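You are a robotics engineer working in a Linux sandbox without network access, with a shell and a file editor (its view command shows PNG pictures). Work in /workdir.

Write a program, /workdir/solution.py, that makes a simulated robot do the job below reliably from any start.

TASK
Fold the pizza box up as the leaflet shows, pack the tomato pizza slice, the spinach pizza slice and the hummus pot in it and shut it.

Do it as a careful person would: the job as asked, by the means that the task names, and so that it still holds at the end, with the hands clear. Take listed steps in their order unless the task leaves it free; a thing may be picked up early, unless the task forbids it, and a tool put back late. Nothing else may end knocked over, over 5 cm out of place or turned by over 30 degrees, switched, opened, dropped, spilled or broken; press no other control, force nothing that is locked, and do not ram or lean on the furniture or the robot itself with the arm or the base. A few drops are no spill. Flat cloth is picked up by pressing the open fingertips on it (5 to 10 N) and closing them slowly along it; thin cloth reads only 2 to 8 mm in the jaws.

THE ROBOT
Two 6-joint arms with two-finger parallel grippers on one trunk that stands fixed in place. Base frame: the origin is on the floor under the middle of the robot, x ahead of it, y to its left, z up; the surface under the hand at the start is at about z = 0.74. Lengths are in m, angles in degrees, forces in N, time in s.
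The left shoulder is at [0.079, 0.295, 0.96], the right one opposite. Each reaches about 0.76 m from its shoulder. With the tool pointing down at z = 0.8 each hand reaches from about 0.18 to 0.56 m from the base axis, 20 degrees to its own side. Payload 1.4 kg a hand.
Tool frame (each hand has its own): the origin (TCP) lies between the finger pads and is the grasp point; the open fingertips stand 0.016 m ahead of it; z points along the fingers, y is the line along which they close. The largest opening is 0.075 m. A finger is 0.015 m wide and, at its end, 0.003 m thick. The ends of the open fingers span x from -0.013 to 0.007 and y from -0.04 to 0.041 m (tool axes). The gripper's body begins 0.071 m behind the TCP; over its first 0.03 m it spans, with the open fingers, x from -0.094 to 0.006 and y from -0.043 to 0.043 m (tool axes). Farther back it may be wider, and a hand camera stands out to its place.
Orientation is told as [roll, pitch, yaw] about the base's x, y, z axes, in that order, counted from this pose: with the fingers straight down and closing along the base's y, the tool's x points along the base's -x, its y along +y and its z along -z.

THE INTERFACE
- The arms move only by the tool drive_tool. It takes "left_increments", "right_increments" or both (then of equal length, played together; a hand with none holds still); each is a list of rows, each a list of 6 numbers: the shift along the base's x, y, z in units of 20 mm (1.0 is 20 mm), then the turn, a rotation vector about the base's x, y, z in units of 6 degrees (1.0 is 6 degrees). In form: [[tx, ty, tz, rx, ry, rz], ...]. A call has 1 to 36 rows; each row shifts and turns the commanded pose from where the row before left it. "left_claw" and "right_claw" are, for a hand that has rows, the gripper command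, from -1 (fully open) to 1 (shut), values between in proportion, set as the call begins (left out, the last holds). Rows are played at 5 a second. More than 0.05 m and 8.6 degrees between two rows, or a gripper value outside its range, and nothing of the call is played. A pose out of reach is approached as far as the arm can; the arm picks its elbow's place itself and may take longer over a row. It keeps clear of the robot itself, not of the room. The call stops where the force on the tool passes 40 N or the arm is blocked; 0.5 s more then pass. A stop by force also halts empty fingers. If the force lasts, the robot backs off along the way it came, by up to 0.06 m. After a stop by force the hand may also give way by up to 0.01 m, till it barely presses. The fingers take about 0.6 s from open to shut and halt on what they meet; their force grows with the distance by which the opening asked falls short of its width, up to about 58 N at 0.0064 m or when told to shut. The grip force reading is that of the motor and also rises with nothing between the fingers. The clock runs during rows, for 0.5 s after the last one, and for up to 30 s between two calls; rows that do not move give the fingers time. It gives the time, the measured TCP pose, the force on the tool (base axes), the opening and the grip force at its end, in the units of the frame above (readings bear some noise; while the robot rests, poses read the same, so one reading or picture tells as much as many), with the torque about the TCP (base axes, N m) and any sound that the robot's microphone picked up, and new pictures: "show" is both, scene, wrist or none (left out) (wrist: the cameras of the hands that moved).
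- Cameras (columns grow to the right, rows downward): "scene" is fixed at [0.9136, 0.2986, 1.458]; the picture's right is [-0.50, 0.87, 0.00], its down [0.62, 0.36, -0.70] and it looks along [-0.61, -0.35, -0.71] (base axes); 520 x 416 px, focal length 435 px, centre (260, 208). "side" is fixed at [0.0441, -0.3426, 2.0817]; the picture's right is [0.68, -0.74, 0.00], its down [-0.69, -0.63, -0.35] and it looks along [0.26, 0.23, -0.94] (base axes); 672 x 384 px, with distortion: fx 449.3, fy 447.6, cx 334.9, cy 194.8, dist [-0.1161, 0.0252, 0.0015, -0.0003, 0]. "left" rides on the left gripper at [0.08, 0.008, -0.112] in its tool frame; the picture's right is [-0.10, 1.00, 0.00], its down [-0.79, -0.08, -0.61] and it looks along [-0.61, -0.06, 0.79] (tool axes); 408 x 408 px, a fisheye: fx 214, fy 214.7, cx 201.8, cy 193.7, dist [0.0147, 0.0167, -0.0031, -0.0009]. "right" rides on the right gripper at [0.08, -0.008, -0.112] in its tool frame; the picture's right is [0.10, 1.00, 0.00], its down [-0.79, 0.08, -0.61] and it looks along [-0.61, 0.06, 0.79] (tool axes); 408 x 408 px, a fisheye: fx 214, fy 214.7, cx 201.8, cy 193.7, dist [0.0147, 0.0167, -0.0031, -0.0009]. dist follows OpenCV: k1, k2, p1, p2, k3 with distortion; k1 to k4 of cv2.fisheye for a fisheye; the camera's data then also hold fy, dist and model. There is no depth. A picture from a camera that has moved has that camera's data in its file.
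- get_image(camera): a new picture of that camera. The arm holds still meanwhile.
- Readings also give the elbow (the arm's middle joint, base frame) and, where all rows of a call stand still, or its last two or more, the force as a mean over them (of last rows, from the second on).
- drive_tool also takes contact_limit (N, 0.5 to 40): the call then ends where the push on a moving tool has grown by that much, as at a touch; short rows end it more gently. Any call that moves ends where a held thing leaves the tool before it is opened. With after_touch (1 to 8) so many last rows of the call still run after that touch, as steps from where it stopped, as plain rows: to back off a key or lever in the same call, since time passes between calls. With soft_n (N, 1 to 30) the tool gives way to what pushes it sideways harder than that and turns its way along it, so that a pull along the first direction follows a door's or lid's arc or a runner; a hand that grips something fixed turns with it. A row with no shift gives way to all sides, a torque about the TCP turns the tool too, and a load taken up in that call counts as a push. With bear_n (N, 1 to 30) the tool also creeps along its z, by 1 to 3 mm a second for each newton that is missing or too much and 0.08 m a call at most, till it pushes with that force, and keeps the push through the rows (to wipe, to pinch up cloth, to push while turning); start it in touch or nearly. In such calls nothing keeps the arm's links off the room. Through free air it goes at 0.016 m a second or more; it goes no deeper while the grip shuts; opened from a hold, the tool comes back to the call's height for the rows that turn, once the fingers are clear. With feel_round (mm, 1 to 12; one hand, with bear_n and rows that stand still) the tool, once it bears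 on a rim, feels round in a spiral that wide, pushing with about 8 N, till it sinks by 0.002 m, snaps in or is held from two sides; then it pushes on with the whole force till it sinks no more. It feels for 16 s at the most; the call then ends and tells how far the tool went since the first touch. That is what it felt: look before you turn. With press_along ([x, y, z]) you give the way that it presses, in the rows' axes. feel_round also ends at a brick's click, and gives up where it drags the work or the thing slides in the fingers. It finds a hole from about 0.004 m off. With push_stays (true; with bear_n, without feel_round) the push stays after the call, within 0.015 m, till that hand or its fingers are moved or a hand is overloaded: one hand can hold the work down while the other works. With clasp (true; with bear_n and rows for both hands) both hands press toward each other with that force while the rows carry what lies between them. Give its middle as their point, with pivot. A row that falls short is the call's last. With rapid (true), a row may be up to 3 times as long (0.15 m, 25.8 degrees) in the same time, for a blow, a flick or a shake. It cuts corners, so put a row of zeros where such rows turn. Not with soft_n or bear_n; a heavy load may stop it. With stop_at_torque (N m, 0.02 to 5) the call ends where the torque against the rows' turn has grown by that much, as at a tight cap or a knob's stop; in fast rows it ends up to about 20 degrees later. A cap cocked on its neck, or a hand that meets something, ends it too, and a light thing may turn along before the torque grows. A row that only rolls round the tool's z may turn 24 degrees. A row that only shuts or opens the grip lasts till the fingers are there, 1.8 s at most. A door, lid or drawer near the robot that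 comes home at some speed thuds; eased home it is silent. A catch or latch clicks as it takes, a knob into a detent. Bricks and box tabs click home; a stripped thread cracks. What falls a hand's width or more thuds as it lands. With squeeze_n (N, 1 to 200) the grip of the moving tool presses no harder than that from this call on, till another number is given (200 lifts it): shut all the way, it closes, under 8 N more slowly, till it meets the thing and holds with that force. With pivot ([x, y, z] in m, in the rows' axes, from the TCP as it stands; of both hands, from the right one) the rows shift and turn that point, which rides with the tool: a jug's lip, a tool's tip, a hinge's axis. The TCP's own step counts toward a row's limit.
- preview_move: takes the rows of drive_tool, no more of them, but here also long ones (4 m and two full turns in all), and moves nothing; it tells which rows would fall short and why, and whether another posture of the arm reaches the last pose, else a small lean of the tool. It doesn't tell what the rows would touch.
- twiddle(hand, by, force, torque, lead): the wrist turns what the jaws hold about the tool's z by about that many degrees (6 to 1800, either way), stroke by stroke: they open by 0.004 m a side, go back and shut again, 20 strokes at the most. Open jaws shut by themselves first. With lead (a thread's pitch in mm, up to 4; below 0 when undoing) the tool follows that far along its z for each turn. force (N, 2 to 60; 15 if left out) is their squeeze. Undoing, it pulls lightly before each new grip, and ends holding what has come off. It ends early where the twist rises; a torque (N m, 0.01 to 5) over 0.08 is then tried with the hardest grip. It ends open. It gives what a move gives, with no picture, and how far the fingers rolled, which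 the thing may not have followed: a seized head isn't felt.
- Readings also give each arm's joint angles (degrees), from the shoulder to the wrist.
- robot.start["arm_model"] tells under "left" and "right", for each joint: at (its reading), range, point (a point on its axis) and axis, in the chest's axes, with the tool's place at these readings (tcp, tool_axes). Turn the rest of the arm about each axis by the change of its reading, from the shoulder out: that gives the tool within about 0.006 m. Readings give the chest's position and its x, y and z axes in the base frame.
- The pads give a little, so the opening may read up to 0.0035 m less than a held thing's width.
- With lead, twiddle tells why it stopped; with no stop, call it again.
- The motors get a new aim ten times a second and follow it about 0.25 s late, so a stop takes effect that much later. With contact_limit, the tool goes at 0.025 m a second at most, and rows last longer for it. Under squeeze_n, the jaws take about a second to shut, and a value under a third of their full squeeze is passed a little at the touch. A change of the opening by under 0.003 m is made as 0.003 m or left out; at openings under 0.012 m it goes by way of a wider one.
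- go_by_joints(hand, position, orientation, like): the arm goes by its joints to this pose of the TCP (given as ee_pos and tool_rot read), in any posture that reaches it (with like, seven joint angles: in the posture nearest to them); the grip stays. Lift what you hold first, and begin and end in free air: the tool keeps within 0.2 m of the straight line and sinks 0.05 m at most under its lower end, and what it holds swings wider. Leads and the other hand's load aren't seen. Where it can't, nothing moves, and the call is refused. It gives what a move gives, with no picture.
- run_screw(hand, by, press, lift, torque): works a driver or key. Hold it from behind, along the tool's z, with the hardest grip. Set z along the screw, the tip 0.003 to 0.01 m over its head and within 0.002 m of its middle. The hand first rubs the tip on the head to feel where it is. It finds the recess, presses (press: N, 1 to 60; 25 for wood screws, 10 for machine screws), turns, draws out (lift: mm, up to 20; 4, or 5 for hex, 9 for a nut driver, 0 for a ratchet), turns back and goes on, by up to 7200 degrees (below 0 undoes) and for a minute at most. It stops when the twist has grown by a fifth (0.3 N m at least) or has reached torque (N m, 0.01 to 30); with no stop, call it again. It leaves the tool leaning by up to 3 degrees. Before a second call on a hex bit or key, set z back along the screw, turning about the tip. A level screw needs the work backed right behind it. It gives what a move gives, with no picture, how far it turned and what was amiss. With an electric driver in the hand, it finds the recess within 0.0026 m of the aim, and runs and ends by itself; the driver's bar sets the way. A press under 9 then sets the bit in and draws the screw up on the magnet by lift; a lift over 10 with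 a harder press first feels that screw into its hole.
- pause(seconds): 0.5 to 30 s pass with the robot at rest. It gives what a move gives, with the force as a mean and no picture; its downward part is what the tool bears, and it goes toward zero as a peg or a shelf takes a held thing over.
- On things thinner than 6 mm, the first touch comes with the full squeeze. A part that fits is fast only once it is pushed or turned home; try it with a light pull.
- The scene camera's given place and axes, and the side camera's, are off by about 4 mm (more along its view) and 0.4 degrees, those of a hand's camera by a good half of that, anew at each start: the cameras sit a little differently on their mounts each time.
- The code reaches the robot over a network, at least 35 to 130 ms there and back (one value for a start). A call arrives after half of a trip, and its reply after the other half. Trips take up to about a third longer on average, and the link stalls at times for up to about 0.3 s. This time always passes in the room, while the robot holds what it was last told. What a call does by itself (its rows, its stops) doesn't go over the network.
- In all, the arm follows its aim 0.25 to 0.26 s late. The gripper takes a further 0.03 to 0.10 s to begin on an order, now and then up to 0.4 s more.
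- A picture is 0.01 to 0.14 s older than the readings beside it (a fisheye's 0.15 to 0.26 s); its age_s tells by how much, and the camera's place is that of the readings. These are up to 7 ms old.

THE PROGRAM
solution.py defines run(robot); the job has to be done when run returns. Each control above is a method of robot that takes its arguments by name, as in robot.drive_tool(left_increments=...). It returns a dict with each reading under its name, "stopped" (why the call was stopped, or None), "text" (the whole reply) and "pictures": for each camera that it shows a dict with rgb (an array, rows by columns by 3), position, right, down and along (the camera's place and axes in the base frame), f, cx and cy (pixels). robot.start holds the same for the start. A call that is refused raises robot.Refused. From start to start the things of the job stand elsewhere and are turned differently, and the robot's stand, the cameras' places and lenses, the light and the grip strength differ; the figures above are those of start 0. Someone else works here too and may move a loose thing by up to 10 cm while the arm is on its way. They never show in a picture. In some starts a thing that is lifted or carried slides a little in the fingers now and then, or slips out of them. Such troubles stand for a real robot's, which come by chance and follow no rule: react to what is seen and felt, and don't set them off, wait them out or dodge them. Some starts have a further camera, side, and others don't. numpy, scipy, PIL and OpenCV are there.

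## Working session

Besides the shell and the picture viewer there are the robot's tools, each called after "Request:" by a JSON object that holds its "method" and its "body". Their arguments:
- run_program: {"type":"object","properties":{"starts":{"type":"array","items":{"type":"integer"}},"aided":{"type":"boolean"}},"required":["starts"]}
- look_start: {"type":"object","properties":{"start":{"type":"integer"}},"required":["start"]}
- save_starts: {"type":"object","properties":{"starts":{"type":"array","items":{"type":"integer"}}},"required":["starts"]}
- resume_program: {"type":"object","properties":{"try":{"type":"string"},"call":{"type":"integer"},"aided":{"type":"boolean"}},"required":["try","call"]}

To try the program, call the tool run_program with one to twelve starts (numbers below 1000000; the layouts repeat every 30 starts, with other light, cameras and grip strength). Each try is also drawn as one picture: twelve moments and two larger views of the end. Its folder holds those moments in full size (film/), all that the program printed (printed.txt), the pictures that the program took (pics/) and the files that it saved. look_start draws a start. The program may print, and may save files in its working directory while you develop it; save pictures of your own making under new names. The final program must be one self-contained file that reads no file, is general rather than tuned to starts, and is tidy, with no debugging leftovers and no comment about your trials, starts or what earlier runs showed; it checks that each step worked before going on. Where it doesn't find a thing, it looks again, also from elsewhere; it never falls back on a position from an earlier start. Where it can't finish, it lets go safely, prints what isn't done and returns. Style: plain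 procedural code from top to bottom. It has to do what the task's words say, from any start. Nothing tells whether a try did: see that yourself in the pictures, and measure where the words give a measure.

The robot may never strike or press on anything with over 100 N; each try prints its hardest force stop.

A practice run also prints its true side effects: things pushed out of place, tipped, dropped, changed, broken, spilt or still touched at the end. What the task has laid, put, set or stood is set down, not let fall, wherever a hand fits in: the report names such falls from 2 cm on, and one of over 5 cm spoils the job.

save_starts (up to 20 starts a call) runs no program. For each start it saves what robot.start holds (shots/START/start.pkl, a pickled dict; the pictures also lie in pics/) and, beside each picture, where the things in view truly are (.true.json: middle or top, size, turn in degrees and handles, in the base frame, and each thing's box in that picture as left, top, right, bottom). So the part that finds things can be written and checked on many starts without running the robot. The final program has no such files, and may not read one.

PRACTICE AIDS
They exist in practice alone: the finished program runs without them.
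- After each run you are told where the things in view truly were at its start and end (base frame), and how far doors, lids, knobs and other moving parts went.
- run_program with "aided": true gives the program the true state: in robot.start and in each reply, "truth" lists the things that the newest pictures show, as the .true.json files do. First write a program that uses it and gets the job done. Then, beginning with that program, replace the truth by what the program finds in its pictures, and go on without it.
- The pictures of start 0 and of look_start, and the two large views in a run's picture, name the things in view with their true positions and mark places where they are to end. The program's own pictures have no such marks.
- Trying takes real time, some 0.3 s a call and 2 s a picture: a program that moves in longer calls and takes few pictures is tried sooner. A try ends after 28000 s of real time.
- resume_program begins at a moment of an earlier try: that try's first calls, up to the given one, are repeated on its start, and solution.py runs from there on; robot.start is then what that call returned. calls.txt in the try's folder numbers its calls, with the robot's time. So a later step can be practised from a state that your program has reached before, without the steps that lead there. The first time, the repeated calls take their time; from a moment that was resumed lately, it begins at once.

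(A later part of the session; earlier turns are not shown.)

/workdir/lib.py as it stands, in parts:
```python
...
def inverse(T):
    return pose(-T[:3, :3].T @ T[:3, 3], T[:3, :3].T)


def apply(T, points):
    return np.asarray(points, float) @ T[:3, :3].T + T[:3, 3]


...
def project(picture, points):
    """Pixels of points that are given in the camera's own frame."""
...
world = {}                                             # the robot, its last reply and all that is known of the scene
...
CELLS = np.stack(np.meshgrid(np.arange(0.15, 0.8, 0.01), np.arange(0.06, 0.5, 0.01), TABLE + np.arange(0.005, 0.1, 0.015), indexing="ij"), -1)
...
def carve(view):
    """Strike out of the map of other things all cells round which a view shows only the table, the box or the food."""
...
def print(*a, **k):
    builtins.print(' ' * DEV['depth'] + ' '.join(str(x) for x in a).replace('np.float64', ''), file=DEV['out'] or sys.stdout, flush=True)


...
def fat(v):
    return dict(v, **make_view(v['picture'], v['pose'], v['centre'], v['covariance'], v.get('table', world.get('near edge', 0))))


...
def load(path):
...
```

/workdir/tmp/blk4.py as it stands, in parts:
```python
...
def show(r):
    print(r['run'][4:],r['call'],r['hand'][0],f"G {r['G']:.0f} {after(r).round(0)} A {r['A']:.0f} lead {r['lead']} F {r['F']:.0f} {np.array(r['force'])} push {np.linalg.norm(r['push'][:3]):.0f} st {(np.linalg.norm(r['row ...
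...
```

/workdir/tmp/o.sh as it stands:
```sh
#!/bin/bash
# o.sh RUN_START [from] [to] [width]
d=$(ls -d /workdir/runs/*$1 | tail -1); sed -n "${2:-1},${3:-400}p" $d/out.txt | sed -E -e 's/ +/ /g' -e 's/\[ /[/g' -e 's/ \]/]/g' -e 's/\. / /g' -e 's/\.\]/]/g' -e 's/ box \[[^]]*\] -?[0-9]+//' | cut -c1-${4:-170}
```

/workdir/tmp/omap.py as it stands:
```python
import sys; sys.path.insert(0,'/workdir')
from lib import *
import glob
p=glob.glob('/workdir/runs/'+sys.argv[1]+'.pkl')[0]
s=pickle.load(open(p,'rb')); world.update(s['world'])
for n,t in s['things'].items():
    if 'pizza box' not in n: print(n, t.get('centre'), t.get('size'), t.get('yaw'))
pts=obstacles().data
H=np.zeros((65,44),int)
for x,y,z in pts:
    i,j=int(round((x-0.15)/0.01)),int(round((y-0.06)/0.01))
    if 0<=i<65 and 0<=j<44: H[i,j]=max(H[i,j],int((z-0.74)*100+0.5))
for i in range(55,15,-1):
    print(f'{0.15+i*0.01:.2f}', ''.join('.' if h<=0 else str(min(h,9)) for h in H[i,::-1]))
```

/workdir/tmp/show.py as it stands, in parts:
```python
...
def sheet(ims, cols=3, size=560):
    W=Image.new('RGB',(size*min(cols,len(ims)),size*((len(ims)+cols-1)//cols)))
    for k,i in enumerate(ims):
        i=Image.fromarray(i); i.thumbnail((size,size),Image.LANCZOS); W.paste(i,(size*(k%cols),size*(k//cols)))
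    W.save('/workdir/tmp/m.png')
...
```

View /workdir/tmp/m.png

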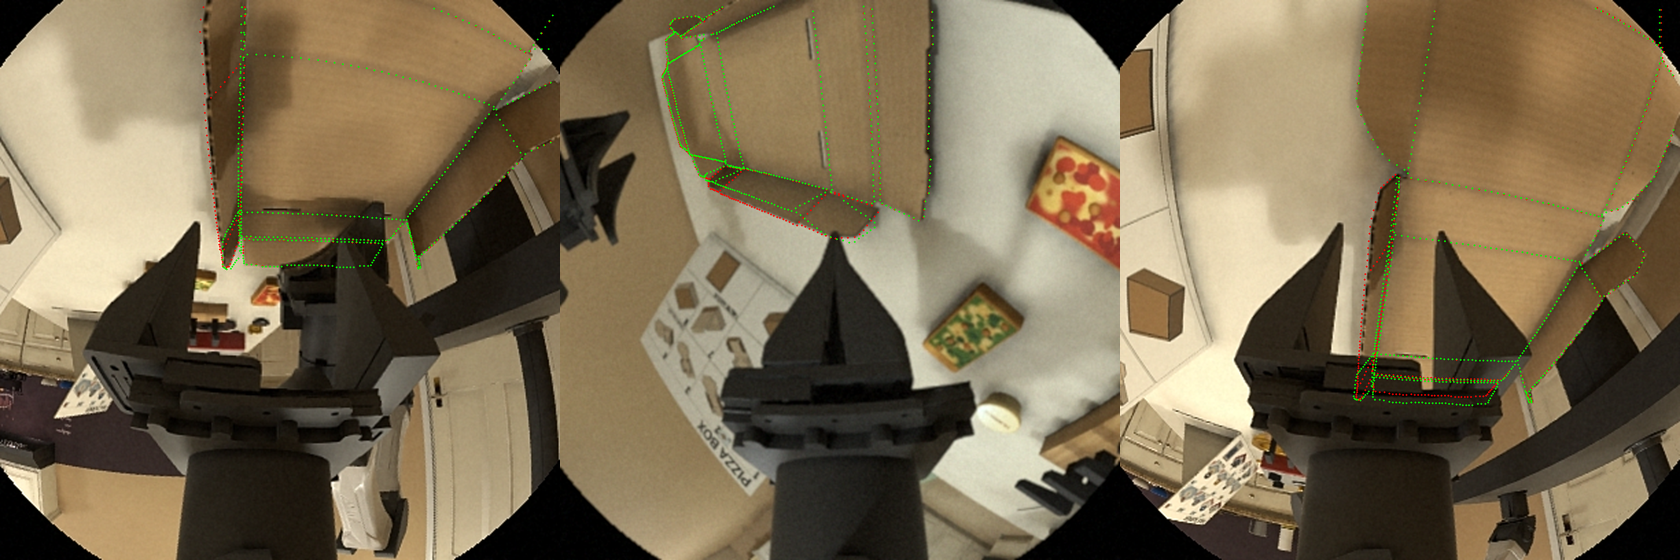

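```bash
cd /workdir; sed -n 1,235p src/b_track.py
```

```text
from a_geom import *


# ---------------------------------------------------------------- fitting the box to pictures

def edge_samples(step=0.005):
    """Points along the blank's cut edges and creases: panel, panel beyond (-1: none), place, direction, outward."""
    rows, names = [], list(PANELS)
    for number, name in enumerate(names):
        outline = PANELS[name][3]
        for a, b in zip(outline, np.roll(outline, -1, 0)):
            length, along = np.linalg.norm(b - a), unit(b - a)
            out = np.array([along[1], -along[0]])
            count = int(length / step) if length > 0.008 else 0
            for point in a + (b - a) * (np.arange(count)[:, None] + 0.5) / max(count, 1):
                beyond = [k for k, other in enumerate(names) if inside(PANELS[other][3], point + out * 0.0005)]
                if not beyond or PANELS[names[beyond[0]]][0] == name:
                    rows.append([number, beyond[0] if beyond else -1, *point, MID, *along, 0, *out, 0])
    rows = np.array(rows)
    return rows[:, 0].astype(int), rows[:, 1].astype(int), rows[:, 2:5], rows[:, 5:8], rows[:, 8:11]


def panel_bounds():
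    """Each panel's outline as six half planes."""
    bounds = np.tile([0.0, 0.0, -1.0], (len(PANELS), 6, 1))
    for number, (_, _, _, outline) in enumerate(PANELS.values()):
        corners = outline if len(outline) <= 6 else outline[[0, 1, 2, -3, -2, -1]]
        for k, (a, b) in enumerate(zip(corners, np.roll(corners, -1, 0))):
            out = unit([b[1] - a[1], a[0] - b[0]])
            bounds[number, k] = [*out, -out @ a]
    return bounds


def chain(name):
    return [] if name == "floor" else chain(PANELS[name][0]) + [name]


EDGE_PANEL, EDGE_BEYOND, EDGE_POINT, EDGE_ALONG, EDGE_OUT = edge_samples()
EDGES = np.arange(len(EDGE_PANEL))
BOUNDS = panel_bounds()
MOVED_BY = np.array([[hinge in chain(name) for hinge in HINGES] for name in PANELS])


def edges_moved_by(names):
    return MOVED_BY[EDGE_PANEL][:, [HINGES.index(name) for name in names]].any(1)


def placed_panels(box, angles):
    return box @ np.array(list(panel_poses(angles).values()))


def panel_hits(panels, eye, points):
    """For each panel and each ray from the eye through a point: how far along it meets the panel (1 is at the point)."""
    start = np.einsum("pji,pj->pi", panels[:, :3, :3], eye - panels[:, :3, 3])
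    ray = (points - eye) @ panels[:, :3, :3]
    t = (np.where(start[:, 2] > MID, CARD, 0.0) - start[:, 2])[:, None] / (ray[..., 2] + 1e-12)
    spot = start[:, None, :2] + t[..., None] * ray[..., :2]
    within = (spot @ BOUNDS[:, :, :2].transpose(0, 2, 1) + BOUNDS[:, None, :, 2]).max(2) < 0
    return np.where(within & (t > 0), t, np.inf)


def dot(a, b):
    return (a * b).sum(-1, keepdims=True)


def edges_from(eye, panels, index):
    """The edge points in sight of an eye: numbers, places, directions, the way off the panel, which border on the table."""
    own, beyond = EDGE_PANEL[index], EDGE_BEYOND[index]
    crease = (beyond >= 0)[:, None]
    R, R2 = panels[own, :3, :3], panels[beyond, :3, :3]
    point, along, out, onward = (np.einsum("nij,nj->ni", M, v[index]) for M, v in
                                 ((R, EDGE_POINT), (R, EDGE_ALONG), (R, EDGE_OUT), (R2, EDGE_OUT)))
    point += panels[own, :3, 3]
    sight = eye - point
    face, face2 = R[:, :, 2] * np.sign(dot(sight, R[:, :, 2])), R2[:, :, 2] * np.sign(dot(sight, R2[:, :, 2]))
    aside = np.cross(along, sight)
    aside *= np.sign(dot(aside, out)) / (np.sqrt(dot(aside, aside)) + 1e-12)
    both_faces = crease & (dot(aside, onward) > 0)
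    near, far = (np.isinf(panel_hits(panels, eye, point + aside * d)).all(0) for d in (0.0025, 0.006))
    bare = near & far & ~both_faces[:, 0]
    cut = np.where(dot(sight, out) < 0, face, -face * bare[:, None])
    point += MID * np.where(both_faces, (face + face2) / np.maximum(1 + dot(face, face2), 1), np.where(crease, aside, cut))
    hits = panel_hits(panels, eye, point)
    hits[own, np.arange(len(own))] = hits[np.where(beyond < 0, own, beyond), np.arange(len(own))] = np.inf
    seen = (hits.min(0) > 1 - 0.002 / np.sqrt(dot(sight, sight))[:, 0]) & ((near == far) | both_faces[:, 0])
    return [a[seen] for a in (index, point, along, aside, bare)]


def visible_edges(view, panels, index):
    """The edge points within a picture: numbers, places, pixels, normals, weights, and which border on the table."""
    picture = view["picture"]
    eye = view["pose"][:3, 3]
    index, point, along, aside, bare = edges_from(eye, panels, index)
    behind = eye + (point - eye) * ((eye[2] - panels[0, 2, 3]) / np.maximum(eye[2] - point[:, 2], 0.001))[:, None]
    bare &= behind[:, 0] > view["table"] + 0.004
    local = apply(inverse(view["pose"]), np.stack([point, point + along * 0.001, point + aside * 0.001]))
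    pixel, ahead, beside = project(picture, local)
    tangent = ahead - pixel
    length = np.sqrt(dot(tangent, tangent)) + 1e-9
    normal = tangent[:, ::-1] * [1, -1] / length
    normal *= np.where(dot(normal, beside - pixel) < 0, -1, 1)
    seen = (pixel > 4).all(1) & (pixel < np.array(picture["rgb"].shape[1::-1]) - 5).all(1) & (local[0, :, 2] > 0.01)
    return [a[seen] for a in (index, point, pixel, normal, np.minimum(1.0, length[:, 0] * 1.5), bare)]


def make_view(picture, camera, centre, covariance, table):
    """A picture with its camera's pose and how unsure that is, where the table begins, and maps of what it shows."""
    rgb = picture["rgb"].astype(np.float32)
    soft = cv2.GaussianBlur(rgb, (0, 0), 1.2) + 3
    low, high = np.percentile(soft[..., 2], [80, 97])
    white = np.median(soft[(soft[..., 2] >= low) & (soft[..., 2] <= high)], 0)
    shade = np.log(soft / white)
    brown = shade[..., 0] - shade[..., 2]
    dark = (shade[..., 0] < -2.2) | (shade[..., 0] < -0.85) & (brown < 0.05 - 0.3 * shade[..., 0])
    dark = cv2.morphologyEx(dark.astype(np.uint8), cv2.MORPH_OPEN, np.ones((3, 3), np.uint8))
    return {"picture": picture, "pose": camera, "centre": centre, "covariance": covariance, "table": table, "shade": shade, "brown": brown,
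            "light": np.log(cv2.GaussianBlur(0.4 * rgb[..., 1] + 0.6 * rgb[..., 2], (0, 0), 0.6) + 20),
            "free": 1 - cv2.dilate(dark, np.ones((3, 3), np.uint8)).astype(np.float32)}


def edge_strength(view, pixel, normal, bare, reach):
    """How much of an edge there is at each half pixel across the edge points, and where that can be told."""
    steps = np.arange(-reach - 2, reach + 2.01, 0.5)
    line = pixel[:, None] + steps[None, :, None] * normal[:, None]
    along = 1.5 * normal[:, None, ::-1] * [1, -1]
    light = sum(sample(view["light"], line + k * along) for k in (-1, 0, 1)) / 3
    free = sample(view["free"], line) > 0.9
    free = free[:, :-8] & free[:, 8:] & free[:, 4:-4]
    step = light[:, 6:-2] - light[:, 2:-6]
    furrow = np.minimum(light[:, :-8], light[:, 8:]) - light[:, 4:-4]
    return np.where(bare[:, None], step / 0.16, np.maximum(np.abs(step), 2 * furrow) / 0.09) * free, free, steps[4:-4]


def edge_support(views, box, angles, index=EDGES, reach=1.0):
    """For each of these edge points, summed over the views: the weight with which it is found, and is to be seen."""
    found, due = np.zeros((2, len(EDGES)))
    panels = placed_panels(box, angles)
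    for view in views:
        seen, _, pixel, normal, weight, bare = visible_edges(view, panels, index)
        if len(seen):
            strength, free, _ = edge_strength(view, pixel, normal, bare, reach)
            weight = weight * free.all(1) * np.where(bare, 1.0, 0.6)
            found[seen] += weight * np.clip(strength.max(1) * 1.5 - 0.5, 0, 1)
            due[seen] += weight
    return found, due


def match_edges(view, panels, index, reach):
    """Look for the card's edge across each visible edge point."""
    index, point, pixel, normal, weight, bare = visible_edges(view, panels, index)
    keep = bare | (reach < 7)
    index, point, pixel, normal, weight, bare = (a[keep] for a in (index, point, pixel, normal, weight, bare))
    if len(index) == 0:
        return index, point, pixel, normal, weight
    strength, _, steps = edge_strength(view, pixel, normal, bare, reach)
    peak = (strength[:, 1:-1] >= np.maximum(strength[:, :-2], strength[:, 2:])) & (strength[:, :-2] * strength[:, 2:] > 0)
    j = 1 + np.argmax(peak * np.minimum(strength, 2.5)[:, 1:-1] * np.exp(-0.6 * (steps[1:-1] / reach) ** 2), 1)
    i = np.arange(len(j))
    a, b, c = strength[i, j - 1], strength[i, j], strength[i, j + 1]
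    shift = steps[j] + 0.5 * np.clip(0.5 * (a - c) / (a - 2 * b + c - 1e-9), -1, 1)
    good = peak[i, j - 1] & (b > 0.6)
    local = np.einsum("nji,nj->ni", panels[EDGE_PANEL[index], :3, :3], point - panels[EDGE_PANEL[index], :3, 3])
    return [a[good] for a in (index, local, pixel + shift[:, None] * normal, normal, weight * np.where(bare, 1.0, 0.4))]


def pixel_slopes(picture, back, point, normal):
    """The points' pixels, and how fast these move along the normals as the points move in space."""
    pixels = project(picture, apply(back, point + np.vstack([np.zeros(3), np.eye(3) * 1e-4])[:, None]))
    return pixels[0], dot(pixels[1:] - pixels[0], normal)[..., 0].T / 1e-4


def fit_box(views, box, angles, box_spread, angle_spread, reaches, index=EDGES):
    """Adjust the box's pose, its fold angles and the cameras' poses till the card's edges match the pictures."""
    size = 6 + len(HINGES)
    prior = np.zeros((size + 6 * len(views),) * 2)
    prior[:size, :size] = np.diag(np.r_[box_spread, [angle_spread[name] for name in HINGES]] ** -2.0)
    for k, view in enumerate(views):
        prior[size + 6 * k:size + 6 * k + 6, size + 6 * k:size + 6 * k + 6] = np.linalg.inv(view["covariance"])
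    angles, moved = dict(angles), np.zeros(len(prior))
    for reach in reaches:
        matches = [match_edges(view, placed_panels(box, angles), index, reach) for view in views]
        for _ in range(3):
            panels = placed_panels(box, angles)
            information, pull = prior.copy(), prior @ moved
            for k, (view, (seen, local, found, normal, weight)) in enumerate(zip(views, matches)):
                point = np.einsum("nij,nj->ni", panels[EDGE_PANEL[seen], :3, :3], local) + panels[EDGE_PANEL[seen], :3, 3]
                pixel, slope = pixel_slopes(view["picture"], inverse(view["pose"]), point, normal)
                J = np.zeros((len(seen), len(prior)))
                J[:, :3], J[:, 3:6] = slope, np.radians(np.cross(point - box[:3, 3], slope))
                moment = np.cross(point, slope)
                for j, name in enumerate(HINGES):
                    axis, crease = panels[j + 1, :3, :3] @ PANELS[name][2], apply(panels[j + 1], PANELS[name][1])
                    J[:, 6 + j] = np.radians(moment @ axis + slope @ np.cross(crease, axis)) * MOVED_BY[EDGE_PANEL[seen], j]
                J[:, size + 6 * k:size + 6 * k + 6] = -np.c_[slope, np.radians(np.cross(point - view["centre"], slope))]
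                error = dot(pixel - found, normal)[:, 0]
                weight = 0.3 * weight / (max(0.6, reach / 5) ** 2 + error ** 2)
                information += J.T @ (J * weight[:, None])
                pull += J.T @ (weight * error)
            step = -np.linalg.solve(information, pull)
            moved += step
            box = pose(step[:3]) @ about(box[:3, 3], step[3:6]) @ box
            for j, name in enumerate(HINGES):
                angles[name] += step[6 + j]
            for view, d in zip(views, step[size:].reshape(-1, 6)):
                view["pose"] = pose(d[:3]) @ about(view["centre"], d[3:]) @ view["pose"]
    return box, angles, np.sqrt(np.diag(np.linalg.inv(information)))


def scan_angles(views, box, tries, index, reach):
    """How well the pictures bear out each of these sets of angles."""
    supports = [edge_support(views, box, angles, index, reach) for angles in tries]
    return np.array([found.sum() - 0.45 * due.sum() for found, due in supports])


def seen_at(view, image, points):
    return sample(image, project(view["picture"], apply(inverse(view["pose"]), points)))


def best_places(score, T, reach, step, spins, count=1):
    """Try a pose shifted over a square grid and turned about its z; score(places, axes) rates the tries."""
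    shifts = np.arange(-np.round(reach / step), np.round(reach / step) + 1) * step
    places = apply(T, np.stack(np.meshgrid(shifts, shifts, [0.0]), -1).reshape(-1, 3))
    axes = [T[:3, :3] @ turn([0, 0, spin]) for spin in spins]
    scores, found = np.array([score(places[:, None], R) for R in axes]), []
    for _ in range(count):
        j, k = np.unravel_index(scores.argmax(), scores.shape)
        found.append((scores[j, k], pose(places[k], axes[j])))
        scores[max(0, j - 2):j + 3, np.linalg.norm(places - places[k], axis=1) < 2.5 * step] = -np.inf
    return found


def search_box(views, box, angles, reach, spin):
    """The place on the table, within a reach and a turn of this one, where the box's outline best parts card from table."""
    probes = []
    for view in views:
```

```bash
cd /workdir; cat > tmp/q.sh <<'EOF'
#!/bin/bash
# q.sh RUN_START pattern [lines] [width]: quiet log from the first match on
/workdir/tmp/o.sh $1 1 2000 ${4:-170} | sed -n "/$2/,\$p" | grep -v "^ *look#.* err \[[^]]*\] -\?[0-9.]* *$" | grep -v " [lr] at \|^ *gap\|^saved\|^ *! .*same" | sed -E 's/; the command.*//; s/\(the reading.*//; s/stopped in row [0-9]+ //; s/ corr (\[[^]]*\] ?)+//' | uniq | head -${3:-60}
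EOF
chmod +x tmp/q.sh; tmp/q.sh 104_start23 "> raise_lid_parts" 70
```

```text
> raise_lid_parts 
 station near wing 0.380 -0.062 6 cost 0, here 607
 > carry_box 
 > first_lift near wing -220 5
 pinched -0.3, inner finger at [-1.1 -0.3 4.1]
 rolled [(-0.3), (-0.6), (-0.9), (-1.2), (-2.8), (-3.1), (-3.1)]
 > first_lift far wing -220 5
 look#39 right 0.70err [4 8] 0.9 {nw: 17} 
 pinched 1.9, inner finger at [-2.2 1.2 3.4]
 STOPPED (right hand): the arm was blocked (hand on something outside); the comman
 rolled [(1.9), (1.6), (-2.8), (-2.8), (-40.6)]
 > first_lift far wing -220
 look#40 right 0.64err [4 7] 1.5 {fw: 8} 
 pinched 6.8, inner finger at [-9.5 0.6 2.1]
 STOPPED (right hand): the arm was blocked (hand on something outside); the comman
 rolled [(6.2), (5.9), (-0.3), (-3.1), (-13.9), (-15.2), (-15.2)]
 > first_lift flap 0 5
 look#41 right 0.61err [6 8] 1.5 {fw: 23} 
 pinched -2.8, inner finger at [4.8 -11.4 -0.8]
 rolled [(-3.1), (-3.1), (-3.1), (-3.1), (-3.1), (-3.1), (-3.1)]
 station lid 0.380 -0.062 6 cost 0, here 3
 > carry_box 
 look#42 right 0.78err [6 7] 1.4 {flap: 15} 
 look#43 right,scene,side 0.86err [1 5] 0.6 OFF {fbe: 87/83}
 > press_down left 0 -58 26
 > sweep far wing -187 165
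 look#46 right 0.65err [1 6] 0.6 {fw: 10} OFF {fw: 166/10}
 felt ((155.42891195806067), (5.223876703407096))
 look#47 right 0.66err [1 5] 0.6 OFF {fw: 179/10}
 felt ((-169.606685052592), (19.66844244897159))
 swept to -161 lever 23 extra 4.5
 > sweep near wing -187 165
 look#50 right 0.67err [0 9] 1.2 {nw: 47} OFF {nw: 59/47}
 felt ((50.57296501693546), (28.323434094107437))
 look#51 right 0.73err [1 10] 0.4 {nw: 54} 
 felt ((56.52362005273076), (28.323434094107437))
 swept to 169 lever 27 extra -1.3
 look#52 right 0.81err [1 11] 0.1 {nw: 92} 
 > sweep flap 0 100
 swept to 139 lever 25 extra -0.8
 look#54 right 0.79err [2 13] 0.4 {flap: 75} 
> raise_lid_parts 
 station lid 0.380 -0.062 6 cost 0, here 24
 > carry_box 
 > first_lift far wing -220 5
 look#57 right 0.66err [1 6] 0.9 OFF {flap: 71/75}
 pinched -40.6, inner finger at [21.1 0 -0.6]
 rolled []
 > first_lift far wing -220
 look#58 right 0.81err [2 5] 0.4 OFF {flap: 70/75}
 pinched -40.6, inner finger at [19.5 -0 1.1]
 rolled []
 > first_lift far wing -220 3
 pinched 8.7, inner finger at [-8.2 -0.2 0.2]
 STOPPED (right hand): the arm was blocked (hand on something outside); the comman
 rolled [(8.4), (-2.2), (-2.8), (-40.6)]
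 > press_down left 0 -58 26
 look#60 left 0.83err [4 3] 1.8 {fw: 16} OFF {nbe: 89/83, fw: 8/16}
> raise_lid_parts 
 > first_lift far wing -220 5
 look#61 right 0.76err [5 4] 1.7 OFF {nbe: 87/83, fw: 8/16}
 pinched 0.3, inner finger at [-3.5 0.8 3.1]
 STOPPED (right hand): the arm was blocked (hand on something outside); the comman
 rolled [(-0.3), (-2.8), (-3.1), (-4.0), (-13.6), (-14.9), (-14.6)]
 > press_down left 0 -58 26
 look#62 left 0.81err [10 7] 1.7 {fw: 34} OFF {fw: 25/34}
 > sweep far wing -187 165
 look#63 right 0.80err [10 7] 1.7 OFF {fw: 25/34}
 look#64 right 0.81err [8 7] 1.9 {fw: 69} 
 felt ((72.04897862108403), (26.599999999999994))
```

```bash
cd /workdir; tmp/q.sh 104_start26 "> raise_lid_parts" 50; echo =======; tmp/q.sh 104_start24 "> raise_lid_parts" 50
```

```text
> raise_lid_parts 
 station near wing 0.380 -0.062 6 cost 0, here 0
 > carry_box 
 > first_lift near wing -220 5
 pinched 2.2, inner finger at [-2.4 1.9 1.7]
 rolled [(1.9), (1.7), (1.2), (-2.6), (-3.1), (-3.1), (-3.4)]
 > first_lift far wing -220 5
 look#39 right 0.78err [-1 -8] -0.5 {nw: 18} 
 pinched 1.2, inner finger at [1.2 -0 1.5]
 STOPPED (right hand): the arm was blocked (hand on something outside); the comman
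 rolled [(0.9), (0.7), (0.4), (-3.1), (-3.1), (-8.1), (-40.6)]
 > first_lift flap 0 5
 look#40 right 0.74err [-2 -9] 0.0 {fw: 15} 
 pinched 1.5, inner finger at [0.9 -2.8 0.1]
 rolled [(1.0), (0.7), (0.5), (0.2), (-2.6), (-2.6), (-2.8)]
 > press_down left 0 -58 26
 look#41 left 0.73err [-4 -12] 0.0 {flap: 15} OFF {nbe: 88/83}
 > sweep far wing -187 165
 look#42 right 0.84err [-2 -11] 0.2 OFF {nbe: 88/83}
 look#43 right 0.57err [-3 -9] 0.3 {fw: 8} OFF {nbe: 88/83, fw: 160/8}
 felt ((169.08702791206198), (16.76070030978809))
 swept to 169 lever 17 extra -2.0
 look#44 right 0.75err [-2 -6] 0.4 OFF {nbe: 87/83}
 > sweep near wing -187 165
 look#46 right 0.86err [-0 -7] -0.1 {nw: 80} 
 felt ((78.39998824670738), (30.03596943730569))
 look#47 right 0.82err [1 -7] 0.2 {nw: 122} 
 felt ((120.03369266438709), (29.780098142094488))
 swept to 167 lever 29 extra -1.2
 look#48 right 0.85err [1 -4] 0.2 {nw: 89} 
 > sweep flap 0 100
 swept to 109 lever 27 extra -0.5
 look#50 right 0.89err [-1 -6] -0.3 {flap: 54} 
> raise_lid_parts 
 station lid 0.380 -0.062 6 cost 0, here 11
 > first_lift far wing -220 5
 pinched -40.3, inner finger at [25 1.7 -1]
 rolled []
 station lid 0.380 -0.062 6 cost 0, here 9
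 > first_lift far wing -220
 pinched -40.6, inner finger at [22.5 2.1 0]
 rolled []
 > first_lift far wing -220 3
 pinched 2.4, inner finger at [-5.3 5.5 -1.2]
 STOPPED (right hand): the arm was blocked (hand on something outside); the comman
 ! Halted the move was cut short again and again
> clear_hands 
look#54 left,right,scene,side 0.92err [-1 -5] -0.3 {fw: 15} 
> raise_lid_parts 
 > press_down left 0 -58 26
=======
> raise_lid_parts 
 station near wing 0.410 -0.075 10 cost 1, here 6629
 > carry_box 
 look#38 right,scene,side 0.89err [7 -7] 0.5 OFF {nbe: 88/84}
 station near wing 0.410 -0.062 10 cost 0, here 37
 > carry_box 
 look#40 right,scene,side 0.91err [7 -7] 0.2 OFF {nbe: 88/84}
 station near wing 0.410 -0.062 10 cost 0, here 18
 > first_lift near wing -220 5
 look#41 right 0.74err [5 -7] 0.0 OFF {nbe: 88/84}
 pinched -0.4, inner finger at [1.8 3.1 1.7]
 rolled [(-0.4), (-0.7), (-1.0), (-2.8), (-3.1), (-3.1), (-3.4)]
 > first_lift far wing -220 5
 look#42 right 0.82err [6 -7] 0.6 {nw: 17} OFF {nbe: 88/84}
 pinched 3.5, inner finger at [-5 5.5 1]
 STOPPED (right hand): the arm was blocked (hand on something outside); the comman
 rolled [(3.2), (2.9), (2.6), (-2.5), (-40.6)]
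 > first_lift far wing -220
 look#43 right 0.81err [7 -7] 0.5 {fw: 11} OFF {fw: 4/11}
 pinched 5.3, inner finger at [-7 6 1.2]
 STOPPED (right hand): the arm was blocked (hand on something outside); the comman
 ! Halted the move was cut short again and again
> clear_hands 
look#44 left,right,scene,side 0.91err [9 -5] 0.4 {fw: 24} OFF {fw: 11/24}
> raise_lid_parts 
 > first_lift flap 0 5
 look#45 right 0.71err [7 -7] -0.1 OFF {fw: 14/24}
 pinched -3.4, inner finger at [6.2 -5.4 2.2]
 rolled [(-4.0), (-4.0), (-4.0), (-4.0), (-4.0), (-4.3), (-4.3)]
 > press_down left 0 -58 26
 look#46 left 0.83err [6 -6] -0.1 {flap: 11} 
 > sweep far wing -187 165
 look#48 right 0.74err [7 -6] -0.3 {fw: 67} 
 felt ((65.93765758247564), (26.599999999999994))
 look#49 right 0.68err [6 -5] -0.4 {fw: 132} 
 felt ((125.56395681866299), (20.283635374502666))
 swept to 171 lever 20 extra -2.0
 look#50 right 0.81err [5 -7] -0.4 {fw: 92} 
 > sweep near wing -187 165
 look#52 right 0.77err [7 0] -0.1 {nw: 70} 
 felt ((71.16349561659779), (29.498651453312316))
 look#53 right 0.81err [8 -2] 0.2 {nw: 114} 
 felt ((113.52063980428427), (29.26599763989515))
 swept to 171 lever 30 extra -1.2
 look#54 right 0.89err [8 0] -0.2 {nw: 94} 
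 > sweep flap 0 100
 swept to 24 lever 33 extra 4.4
 look#56 right 0.82err [9 -3] 0.3 {flap: 16} 
> raise_lid_parts 
 > press_down left 0 -58 26
```

```bash
cd /workdir; tmp/q.sh 104_start25 "> raise_near_side" 75
```

```text
> raise_near_side 
 station start 0.400 -0.160 -1 cost 0, here 100
 > slide_blank 
 > press_down right -20 -25 8
 > first_lift near side 0 5
 pinched 4.7, inner finger at [-4.6 0.1 2.7]
 rolled [(4.3), (3.9), (1.5), (-4.3), (-4.3), (-4.8), (-4.9)]
 > press_down left 0 60 25
 look#5 left 0.61err [0 3] 0.2 {ns: 17} 
 STOPPED (left hand): the arm was blocked
 > sweep near side -35 155
 swept to 151 lever 37 extra 3.5
 look#7 right 0.73err [-6 4] -2.0 {ns: 88, nfe: -13, nbe: -13} OFF {ns: 95/88}
> raise_far_side 
 > first_lift far side 0 5
 look#8 right 0.67err [-3 4] -1.8 OFF {ns: 95/88}
 pinched 0.1, inner finger at [-2.4 0.7 1.3]
 rolled [(-0.1), (-0.4), (-3.3), (-3.3), (-3.5), (-4.7), (-4.8)]
 > first_lift inner 0 5
 look#9 right 0.59err [-2 5] -1.8 {fs: 16} OFF {ns: 94/88}
 pinched 3.2, inner finger at [-4.9 -1.7 3.8]
 rolled [(3.0), (2.8), (2.6), (2.4), (1.9), (1.3), (-3.4)]
 > press_down left -45 50 25
 look#10 left 0.59err [0 2] 0.0 {inner: 14} 
 > sweep far side -35 155
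 swept to 153 lever 35 extra 1.6
 look#12 right 0.70err [3 3] -0.6 {fs: 86, fbe: -7, ffe: -6} 
> fold_ears 
 station ears 0.360 -0.173 12 cost 0, here 19
 > carry_box 
 > press_down left 55 172 16
 ! Halted the hand did not come down on the box
> clear_hands 
look#16 left,right,scene,side 0.83err [2 2] -0.4 OFF {fs: 90/86}
> fold_ears 
 > press_down left 55 172 16
 > twist_ear far back ear
 look#19 right 0.70err [-2 -1] 2.0 {fbe: 80} 
 > twist_ear near back ear
 look#21 right 0.75err [2 -3] -0.9 {nbe: 80} 
 > twist_ear near front ear
 NOTE right hand out of reach, approached as far as the arm can: row 2 (row 2: the arm would meet the robot's body; short by 0.006 m and 0.0 degrees)
 NOTE right hand out of reach, approached as far as the arm can: row 1 (row 1: the arm would meet the robot's body; short by 0.008 m and 0.0 degrees)
 NOTE right hand out of reach, approached as far as the arm can: row 1 (row 1: the arm would meet the robot's body; short by 0.009 m and 0.0 degrees)
 NOTE right hand out of reach, approached as far as the arm can: row 2 (row 2: the arm would meet the robot's body; short by 0.008 m and 0.0 degrees)
 NOTE right hand out of reach, approached as far as the arm can: row 2 (row 2: the arm would meet the robot's body; short by 0.006 m and 0.0 degrees)
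 NOTE right hand out of reach, approached as far as the arm can: row 2 (row 2: the arm would meet the robot's body; short by 0.005 m and 0.0 degrees)
 NOTE right hand out of reach, approached as far as the arm can: row 2 (row 2: the arm would meet the robot's body; short by 0.004 m and 0.0 degrees)
 NOTE right hand out of reach, approached as far as the arm can: row 2 (row 2: the arm would meet the robot's body; short by 0.005 m and 0.0 degrees)
 NOTE right hand out of reach, approached as far as the arm can: row 2 (row 2: the arm would meet the robot's body; short by 0.004 m and 0.0 degrees)
 NOTE right hand out of reach, approached as far as the arm can: row 2 (row 2: the arm would meet the robot's body; short by 0.005 m and 0.0 degrees)
 look#23 right 0.89err [1 2] -0.6 {nfe: 78} 
 > twist_ear far front ear
 look#25 right 0.88 the box has been moved
 ! Halted the box has been moved
> clear_hands 
look#26 left,right,scene,side 0.82err [2 2] -0.6 {ffe: 69} 
> fold_ears 
 station ears 0.360 -0.173 12 cost 0, here 0
 > carry_box 
 > press_down left 55 172 16
 > twist_ear far front ear
 look#31 right 0.74err [-1 5] -1.2 {ffe: 83} 
> fold_front 
 station front 0.390 -0.173 8 cost 0, here 314
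 > carry_box 
 look#32 right 0.70err [-0 4] -1.2 OFF {bend: 9/14}
 look#33 right,scene,side 0.87err [1 2] -0.7 OFF {bend: 9/14}
 > press_down right -10 -35 22
 look#34 right 0.77err [1 4] -0.8 OFF {fs: 91/87}
 > scoop 
> fold_front 
 > press_down right -10 -35 22
 > scoop 
 look#39 left 0.67err [1 3] -0.7 OFF {bend: 9/14}
```

```bash
cd /workdir; tmp/o.sh 104_start29 1 400 190 | sed -n '/> fold_front/,$p' | head -36; echo ======; tmp/o.sh 104_start22 1 400 190 | sed -n '8,24p'
```

```text
> fold_front 
 station front 0.390 -0.148 8 cost 0, here 11
 > carry_box 
 look#24 right 0.84 corr [2 3 2] err [-7 -1] -1.2 {inner: 10, top: -1, front: -1} 
 look#25 right,scene,side 0.86 corr [2 -1 -0] err [-3 -3] 0.3 
 > press_down right -10 -35 22
 look#26 right 0.83 corr [0 -0 1] err [-2 -3] 0.3 
 > scoop 
 look#27 left 0.81 corr [0 -1 -2] err [-3 -3] 0.5 OFF {fs: 90/85}
 look#28 left,right 0.87 corr [0 2 -2] [1 -1 -1] err [-3 -3] 0.5 {ns: 88, inner: 24, top: 3, front: 32, fs: 82} 
 > prebend 
 look#29 left 0.92 corr [-2 0 0] err [-2 -4] 0.5 
 (box [399 -141] 10) in l at [-10.3 125.5 29.3] F [0 0 0] w 36.0/0 
 clamped l at [-9.2 126.2 29.9] F [0 0 0] w 2.8/52 {inner: 17, top: 10}
 [18.8 74.4] l at [-12 131 17.3] F [-0 1.9 -5.7] w 2.8/53 {top: 44, front: 17}
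 [7.8 100] l at [-13.5 134 4.6] F [0 1.2 -8.9] w 2.8/51 {top: 86, front: 0}
 [2 112] l at [-13.9 133.9 6.4] F [0 0.4 -11] w 2.8/52 {top: 95}
 gap [-2.3 -12.5 -46.7] turn [1.5 -0.1 2] lead [1.2 14.2 -17.4 6.1 0.3 3.7] steps [3 4 2 3 3 1 0] ['fold_front:1654', 'prebend:1573']
 STOPPED stopped in row 7 (left hand): the force on the tool passed its limit at 40 N (the readings
 NOTE right hand out of reach, approached as far as the arm can: row 1 (row 1: the arm would meet the other arm; short by 0.005 m and 1.0 degrees)
 ! Halted the arm would meet the other arm
 ! Halted the arm would meet the other arm
> clear_hands 
 NOTE left hand out of reach, approached as far as the arm can: row 1 (row 1: the arm would meet the other arm; short by 0.004 m and 1.0 degrees)
 ! Halted the arm would meet the other arm
 reply, path), shortfalls + 1
 ~~~~~~~~~~^^^^^^^^^^^^^^^^^^^
 File "solution.py", line 745, in fell_short
 raise Halted(reason)
<run_path>.Halted: the arm would meet the other arm

During handling of the above exception, another exception occurred:

Traceback (most recent call last):
 File "solution.py", line 2462, in dev_run
 script()
======
> raise_near_side 
 station start 0.380 -0.123 -7 cost 0, here 100
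 > slide_blank 
 > press_down right -20 -25 8
 look#2 right 0.67 corr [3 -3 -10] err [-2 10] -0.6 
 look#3 right,scene,side 0.81 corr [-1 -0 2] err [2 7] -0.1 
 station start 0.380 -0.123 -5 cost 0, here 31
 > slide_blank 
 > press_down right -20 -25 8
 look#4 right 0.67 corr [1 -1 -1] err [2 8] -0.1 
 look#5 right,scene,side 0.83 corr [-0 -1 -1] err [2 7] -0.3 
 station start 0.380 -0.123 -5 cost 0, here 5
 > first_lift near side 0 5
 look#6 right 0.81 corr [1 2 -0] err [2 6] -0.3 
 gap [-20.2 -3.3 -31.9] turn [1.9 5.7 -0.4] lead [-0.6 5.2 2.2 -5.1 -5.5 -0.4] steps [4 2 0 0] ['start_panel:1384', 'first_lift:1360']
 STOPPED stopped in row 2 (right hand): the force on the tool passed its limit at 40 N (the reading
 ! Halted stopped in row 2 (right hand): the force on the tool passed its limit at 40 N (the readings are from after the stop); the commanded pose is now the measured one
```

```bash
cd /workdir; ls runs/104_start25 runs/104_start25/film | head -40 | tr '\n' ' '; python3 tmp/omap.py '104_start25/01_survey'; python3 - <<'EOF'
import pickle,sys
sys.path.insert(0,'/workdir')
L=pickle.load(open('/workdir/runs/104_start25/log.pkl','rb'))
last=None
for i,l in enumerate(L):
    t=l['things'].get('drying block')
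    if t and (t['centre'],t['yaw'])!=last: print(i,l['call'],t['centre'],t['yaw'],t.get('tilt')); last=(t['centre'],t['yaw'])
EOF
```

```text
runs/104_start25: 01_survey.pkl 02_raise_near_side.pkl 03_raise_far_side.pkl 04_fold_ears.pkl 05_fold_front.pkl 06_fold_front.pkl 07_fold_front.pkl 08_fold_front.pkl calls.txt drive.pkl film film.png food.pkl log.pkl out.txt pics printed.txt solution.py  runs/104_start25/film: 00_0s.png 01_61s.png 02_103s.png 03_199s.png 04_296s.png 05_423s.png 06_537s.png 07_589s.png 08_681s.png 09_812s.png 10_930s.png 11_1027s.png tomato pizza slice [0.337, 0.105, 0.748] [0.048, 0.104, 0.016] 10.0
spinach pizza slice [0.475, 0.074, 0.748] [0.048, 0.104, 0.016] -115.0
hummus pot [0.62, 0.035, 0.75] [0.052, 0.052, 0.021] 105.0
pan support [0.591, 0.194, 0.781] [0.068, 0.012, 0.074] 90.0
small enamel disc [0.348, 0.29, 0.747] [0.042, 0.042, 0.015] -90.0
small flame crown [0.348, 0.362, 0.75] [0.038, 0.038, 0.02] -90.0
drying block [0.525, 0.208, 0.752] [0.06, 0.176, 0.024] -90.0
enamel ring [0.458, 0.327, 0.747] [0.114, 0.114, 0.015] -90.0
burner body [0.513, 0.53, 0.788] [0.23, 0.295, 0.096] -90.0
large flame crown [0.602, 0.327, 0.75] [0.112, 0.112, 0.021] -90.0
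0.70 ............................................
0.69 ............................................
0.68 ............................................
0.67 .................2222.......................
0.66 ................222322......................
0.65 ...............22333332.....................
0.64 ...............223353332...................2
0.63 ...............233555332...................2
0.62 ...............335555533...................2
0.61 ................3566655....................2
0.60 ...........................................2
0.59 ............................................
0.58 ............................................
0.57 ............................................
0.56 ............................................
0.55 ............................................
0.54 ............................................
0.53 .........................................222
0.52 .........................................222
0.51 ........................................2222
0.50 ........................................22..
0.49 .......................................222.2
0.48 .......................................222.2
0.47 .......................................22.22
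0.46 ......................................222.22
0.45 ......................................22.222
0.44 .....................................2222222
0.43 ......................................222.2.
0.42 .......9................................222.
0.41 ............................................
0.40 233333333...................................
0.39 333555555...................................
0.38 555556677...................................
0.37 666666677.................................22
0.36 97777777.........................222222222.2
0.35 .................................2222222222.
0.34 .................................22.......22
0.33 .................................222..222222
0.32 .................................2.2222.2222
0.31 .................................22222222...
0 10 [0.525, 0.208, 0.752] -90.0 0
16 242 [0.527, 0.209, 0.752] -90.0 0
22 281 [0.533, 0.209, 0.767] -95.0 36
23 306 [0.533, 0.211, 0.768] -96.0 38
24 308 [0.534, 0.211, 0.768] -96.0 38
25 322 [0.534, 0.212, 0.768] -97.0 39
26 334 [0.533, 0.203, 0.772] -103.0 73
30 360 [0.544, 0.2, 0.772] -101.0 77
31 369 [0.545, 0.2, 0.772] -102.0 77
```

```bash
cd /workdir; cat > tmp/carv.py <<'EOF'
import sys; sys.path.insert(0,'/workdir'); sys.path.insert(0,'/workdir/tmp')
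from lib import *
import glob, show
ims=[]
for run in sys.argv[1:]:
    s=pickle.load(open(glob.glob(f'/workdir/runs/{run}/01_survey.pkl')[0],'rb')); world.update(s['world'])
    F=pickle.load(open(f'/workdir/runs/{run}/food.pkl','rb'))
    views=[fat(v) for v in F[0]['views'] if v['camera']=='left']
    for v in views:
        clear=v['free']*(v['brown']<0.27)
        im=v['picture']['rgb'].copy()
        im2=im.copy(); im2[clear==0]=(im2[clear==0]*0.5+[127,0,127]).astype(np.uint8)
        ims+=[im2]
show.sheet(ims,3,500)
EOF
python3 tmp/carv.py 104_start25
```

```text
(no output)
```

View /workdir/tmp/m.png

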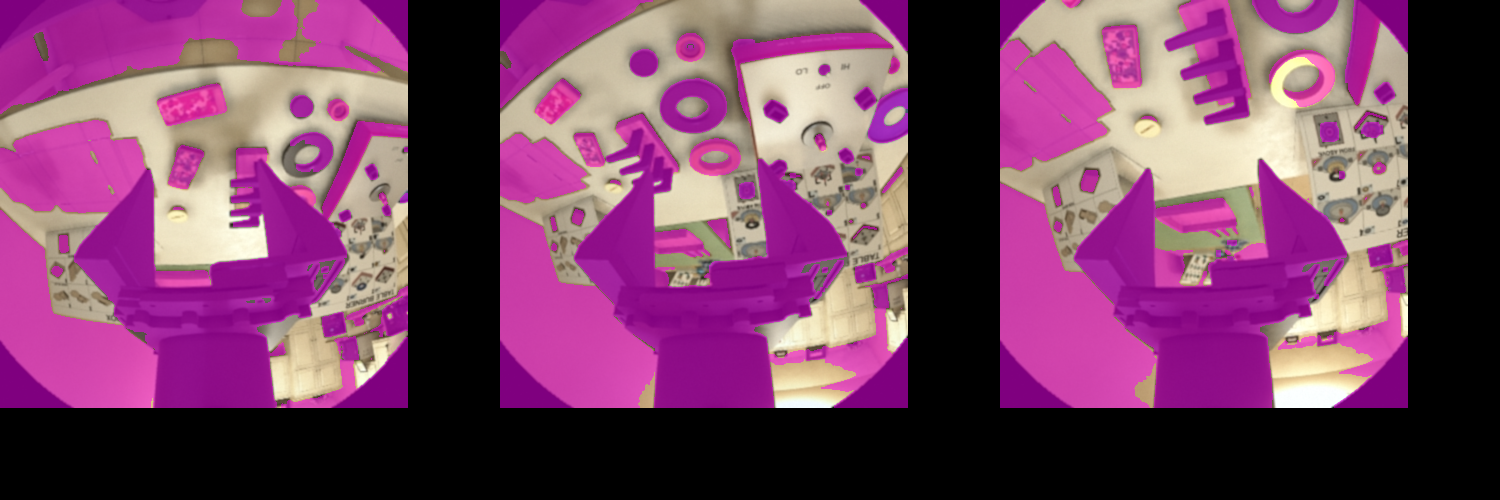

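```bash
cd /workdir; head -8 runs/104_start25/out.txt | cut -c1-200; cat > tmp/carv2.py <<'EOF'
import sys; sys.path.insert(0,'/workdir'); sys.path.insert(0,'/workdir/tmp')
from lib import *
import glob, show
run=sys.argv[1]
s=pickle.load(open(glob.glob(f'/workdir/runs/{run}/01_survey.pkl')[0],'rb')); world.update(s['world'])
F=pickle.load(open(f'/workdir/runs/{run}/food.pkl','rb'))
views=[fat(v) for v in F[0]['views']]
c=np.array(s['things']['drying block']['centre'])
m=(np.abs(CELLS-c)<[0.08,0.02,0.01]).all(-1)
print('kept',world['taken'][m].mean())
ims=[]
for v in views:
    world['taken']=np.ones(CELLS.shape[:3],bool); carve(v)
    print(v['camera'],world['taken'][m].mean(), (v['pose'][:3,3]-v['picture']['position'])*1000)
    im=v['picture']['rgb'].copy()
    for p in project(v['picture'],apply(inverse(v['pose']),CELLS[m])): cv2.circle(im,tuple(p.round().astype(int).tolist()),1,(0,255,0),-1)
    ims.append(im)
show.sheet(ims,3,420)
EOF
python3 tmp/carv2.py 104_start25
```

```text
> survey 
 look#0 left 0.84 corr [7. 6. 3.] box [0.476, -0.189] -1 err [-1.  2.] 0.3  
 look#1 left 0.77 corr [-3.  2.  2.] box [0.476, -0.189] -1 err [-0.  2.] 0.3  
 food#0 tomato 1.43  err [1. 0.] -4
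 food#1 spinac 2.50  err [2. 1.] 0
 food#2 hummus 1.56  err [3. 2.]
saved 01_survey at call 14 t 12.4
> raise_near_side 
kept 0.171875
scene 0.515625 [ 2.2 -0.2 -1.2]
side 1.0 [ 0.2  0.8 -0.4]
left 0.9921875 [-22.2 -51.5   0.6]
left 1.0 [ 18.8 -51.9  12.7]
left 0.171875 [-15.  -74.1   7.1]
```

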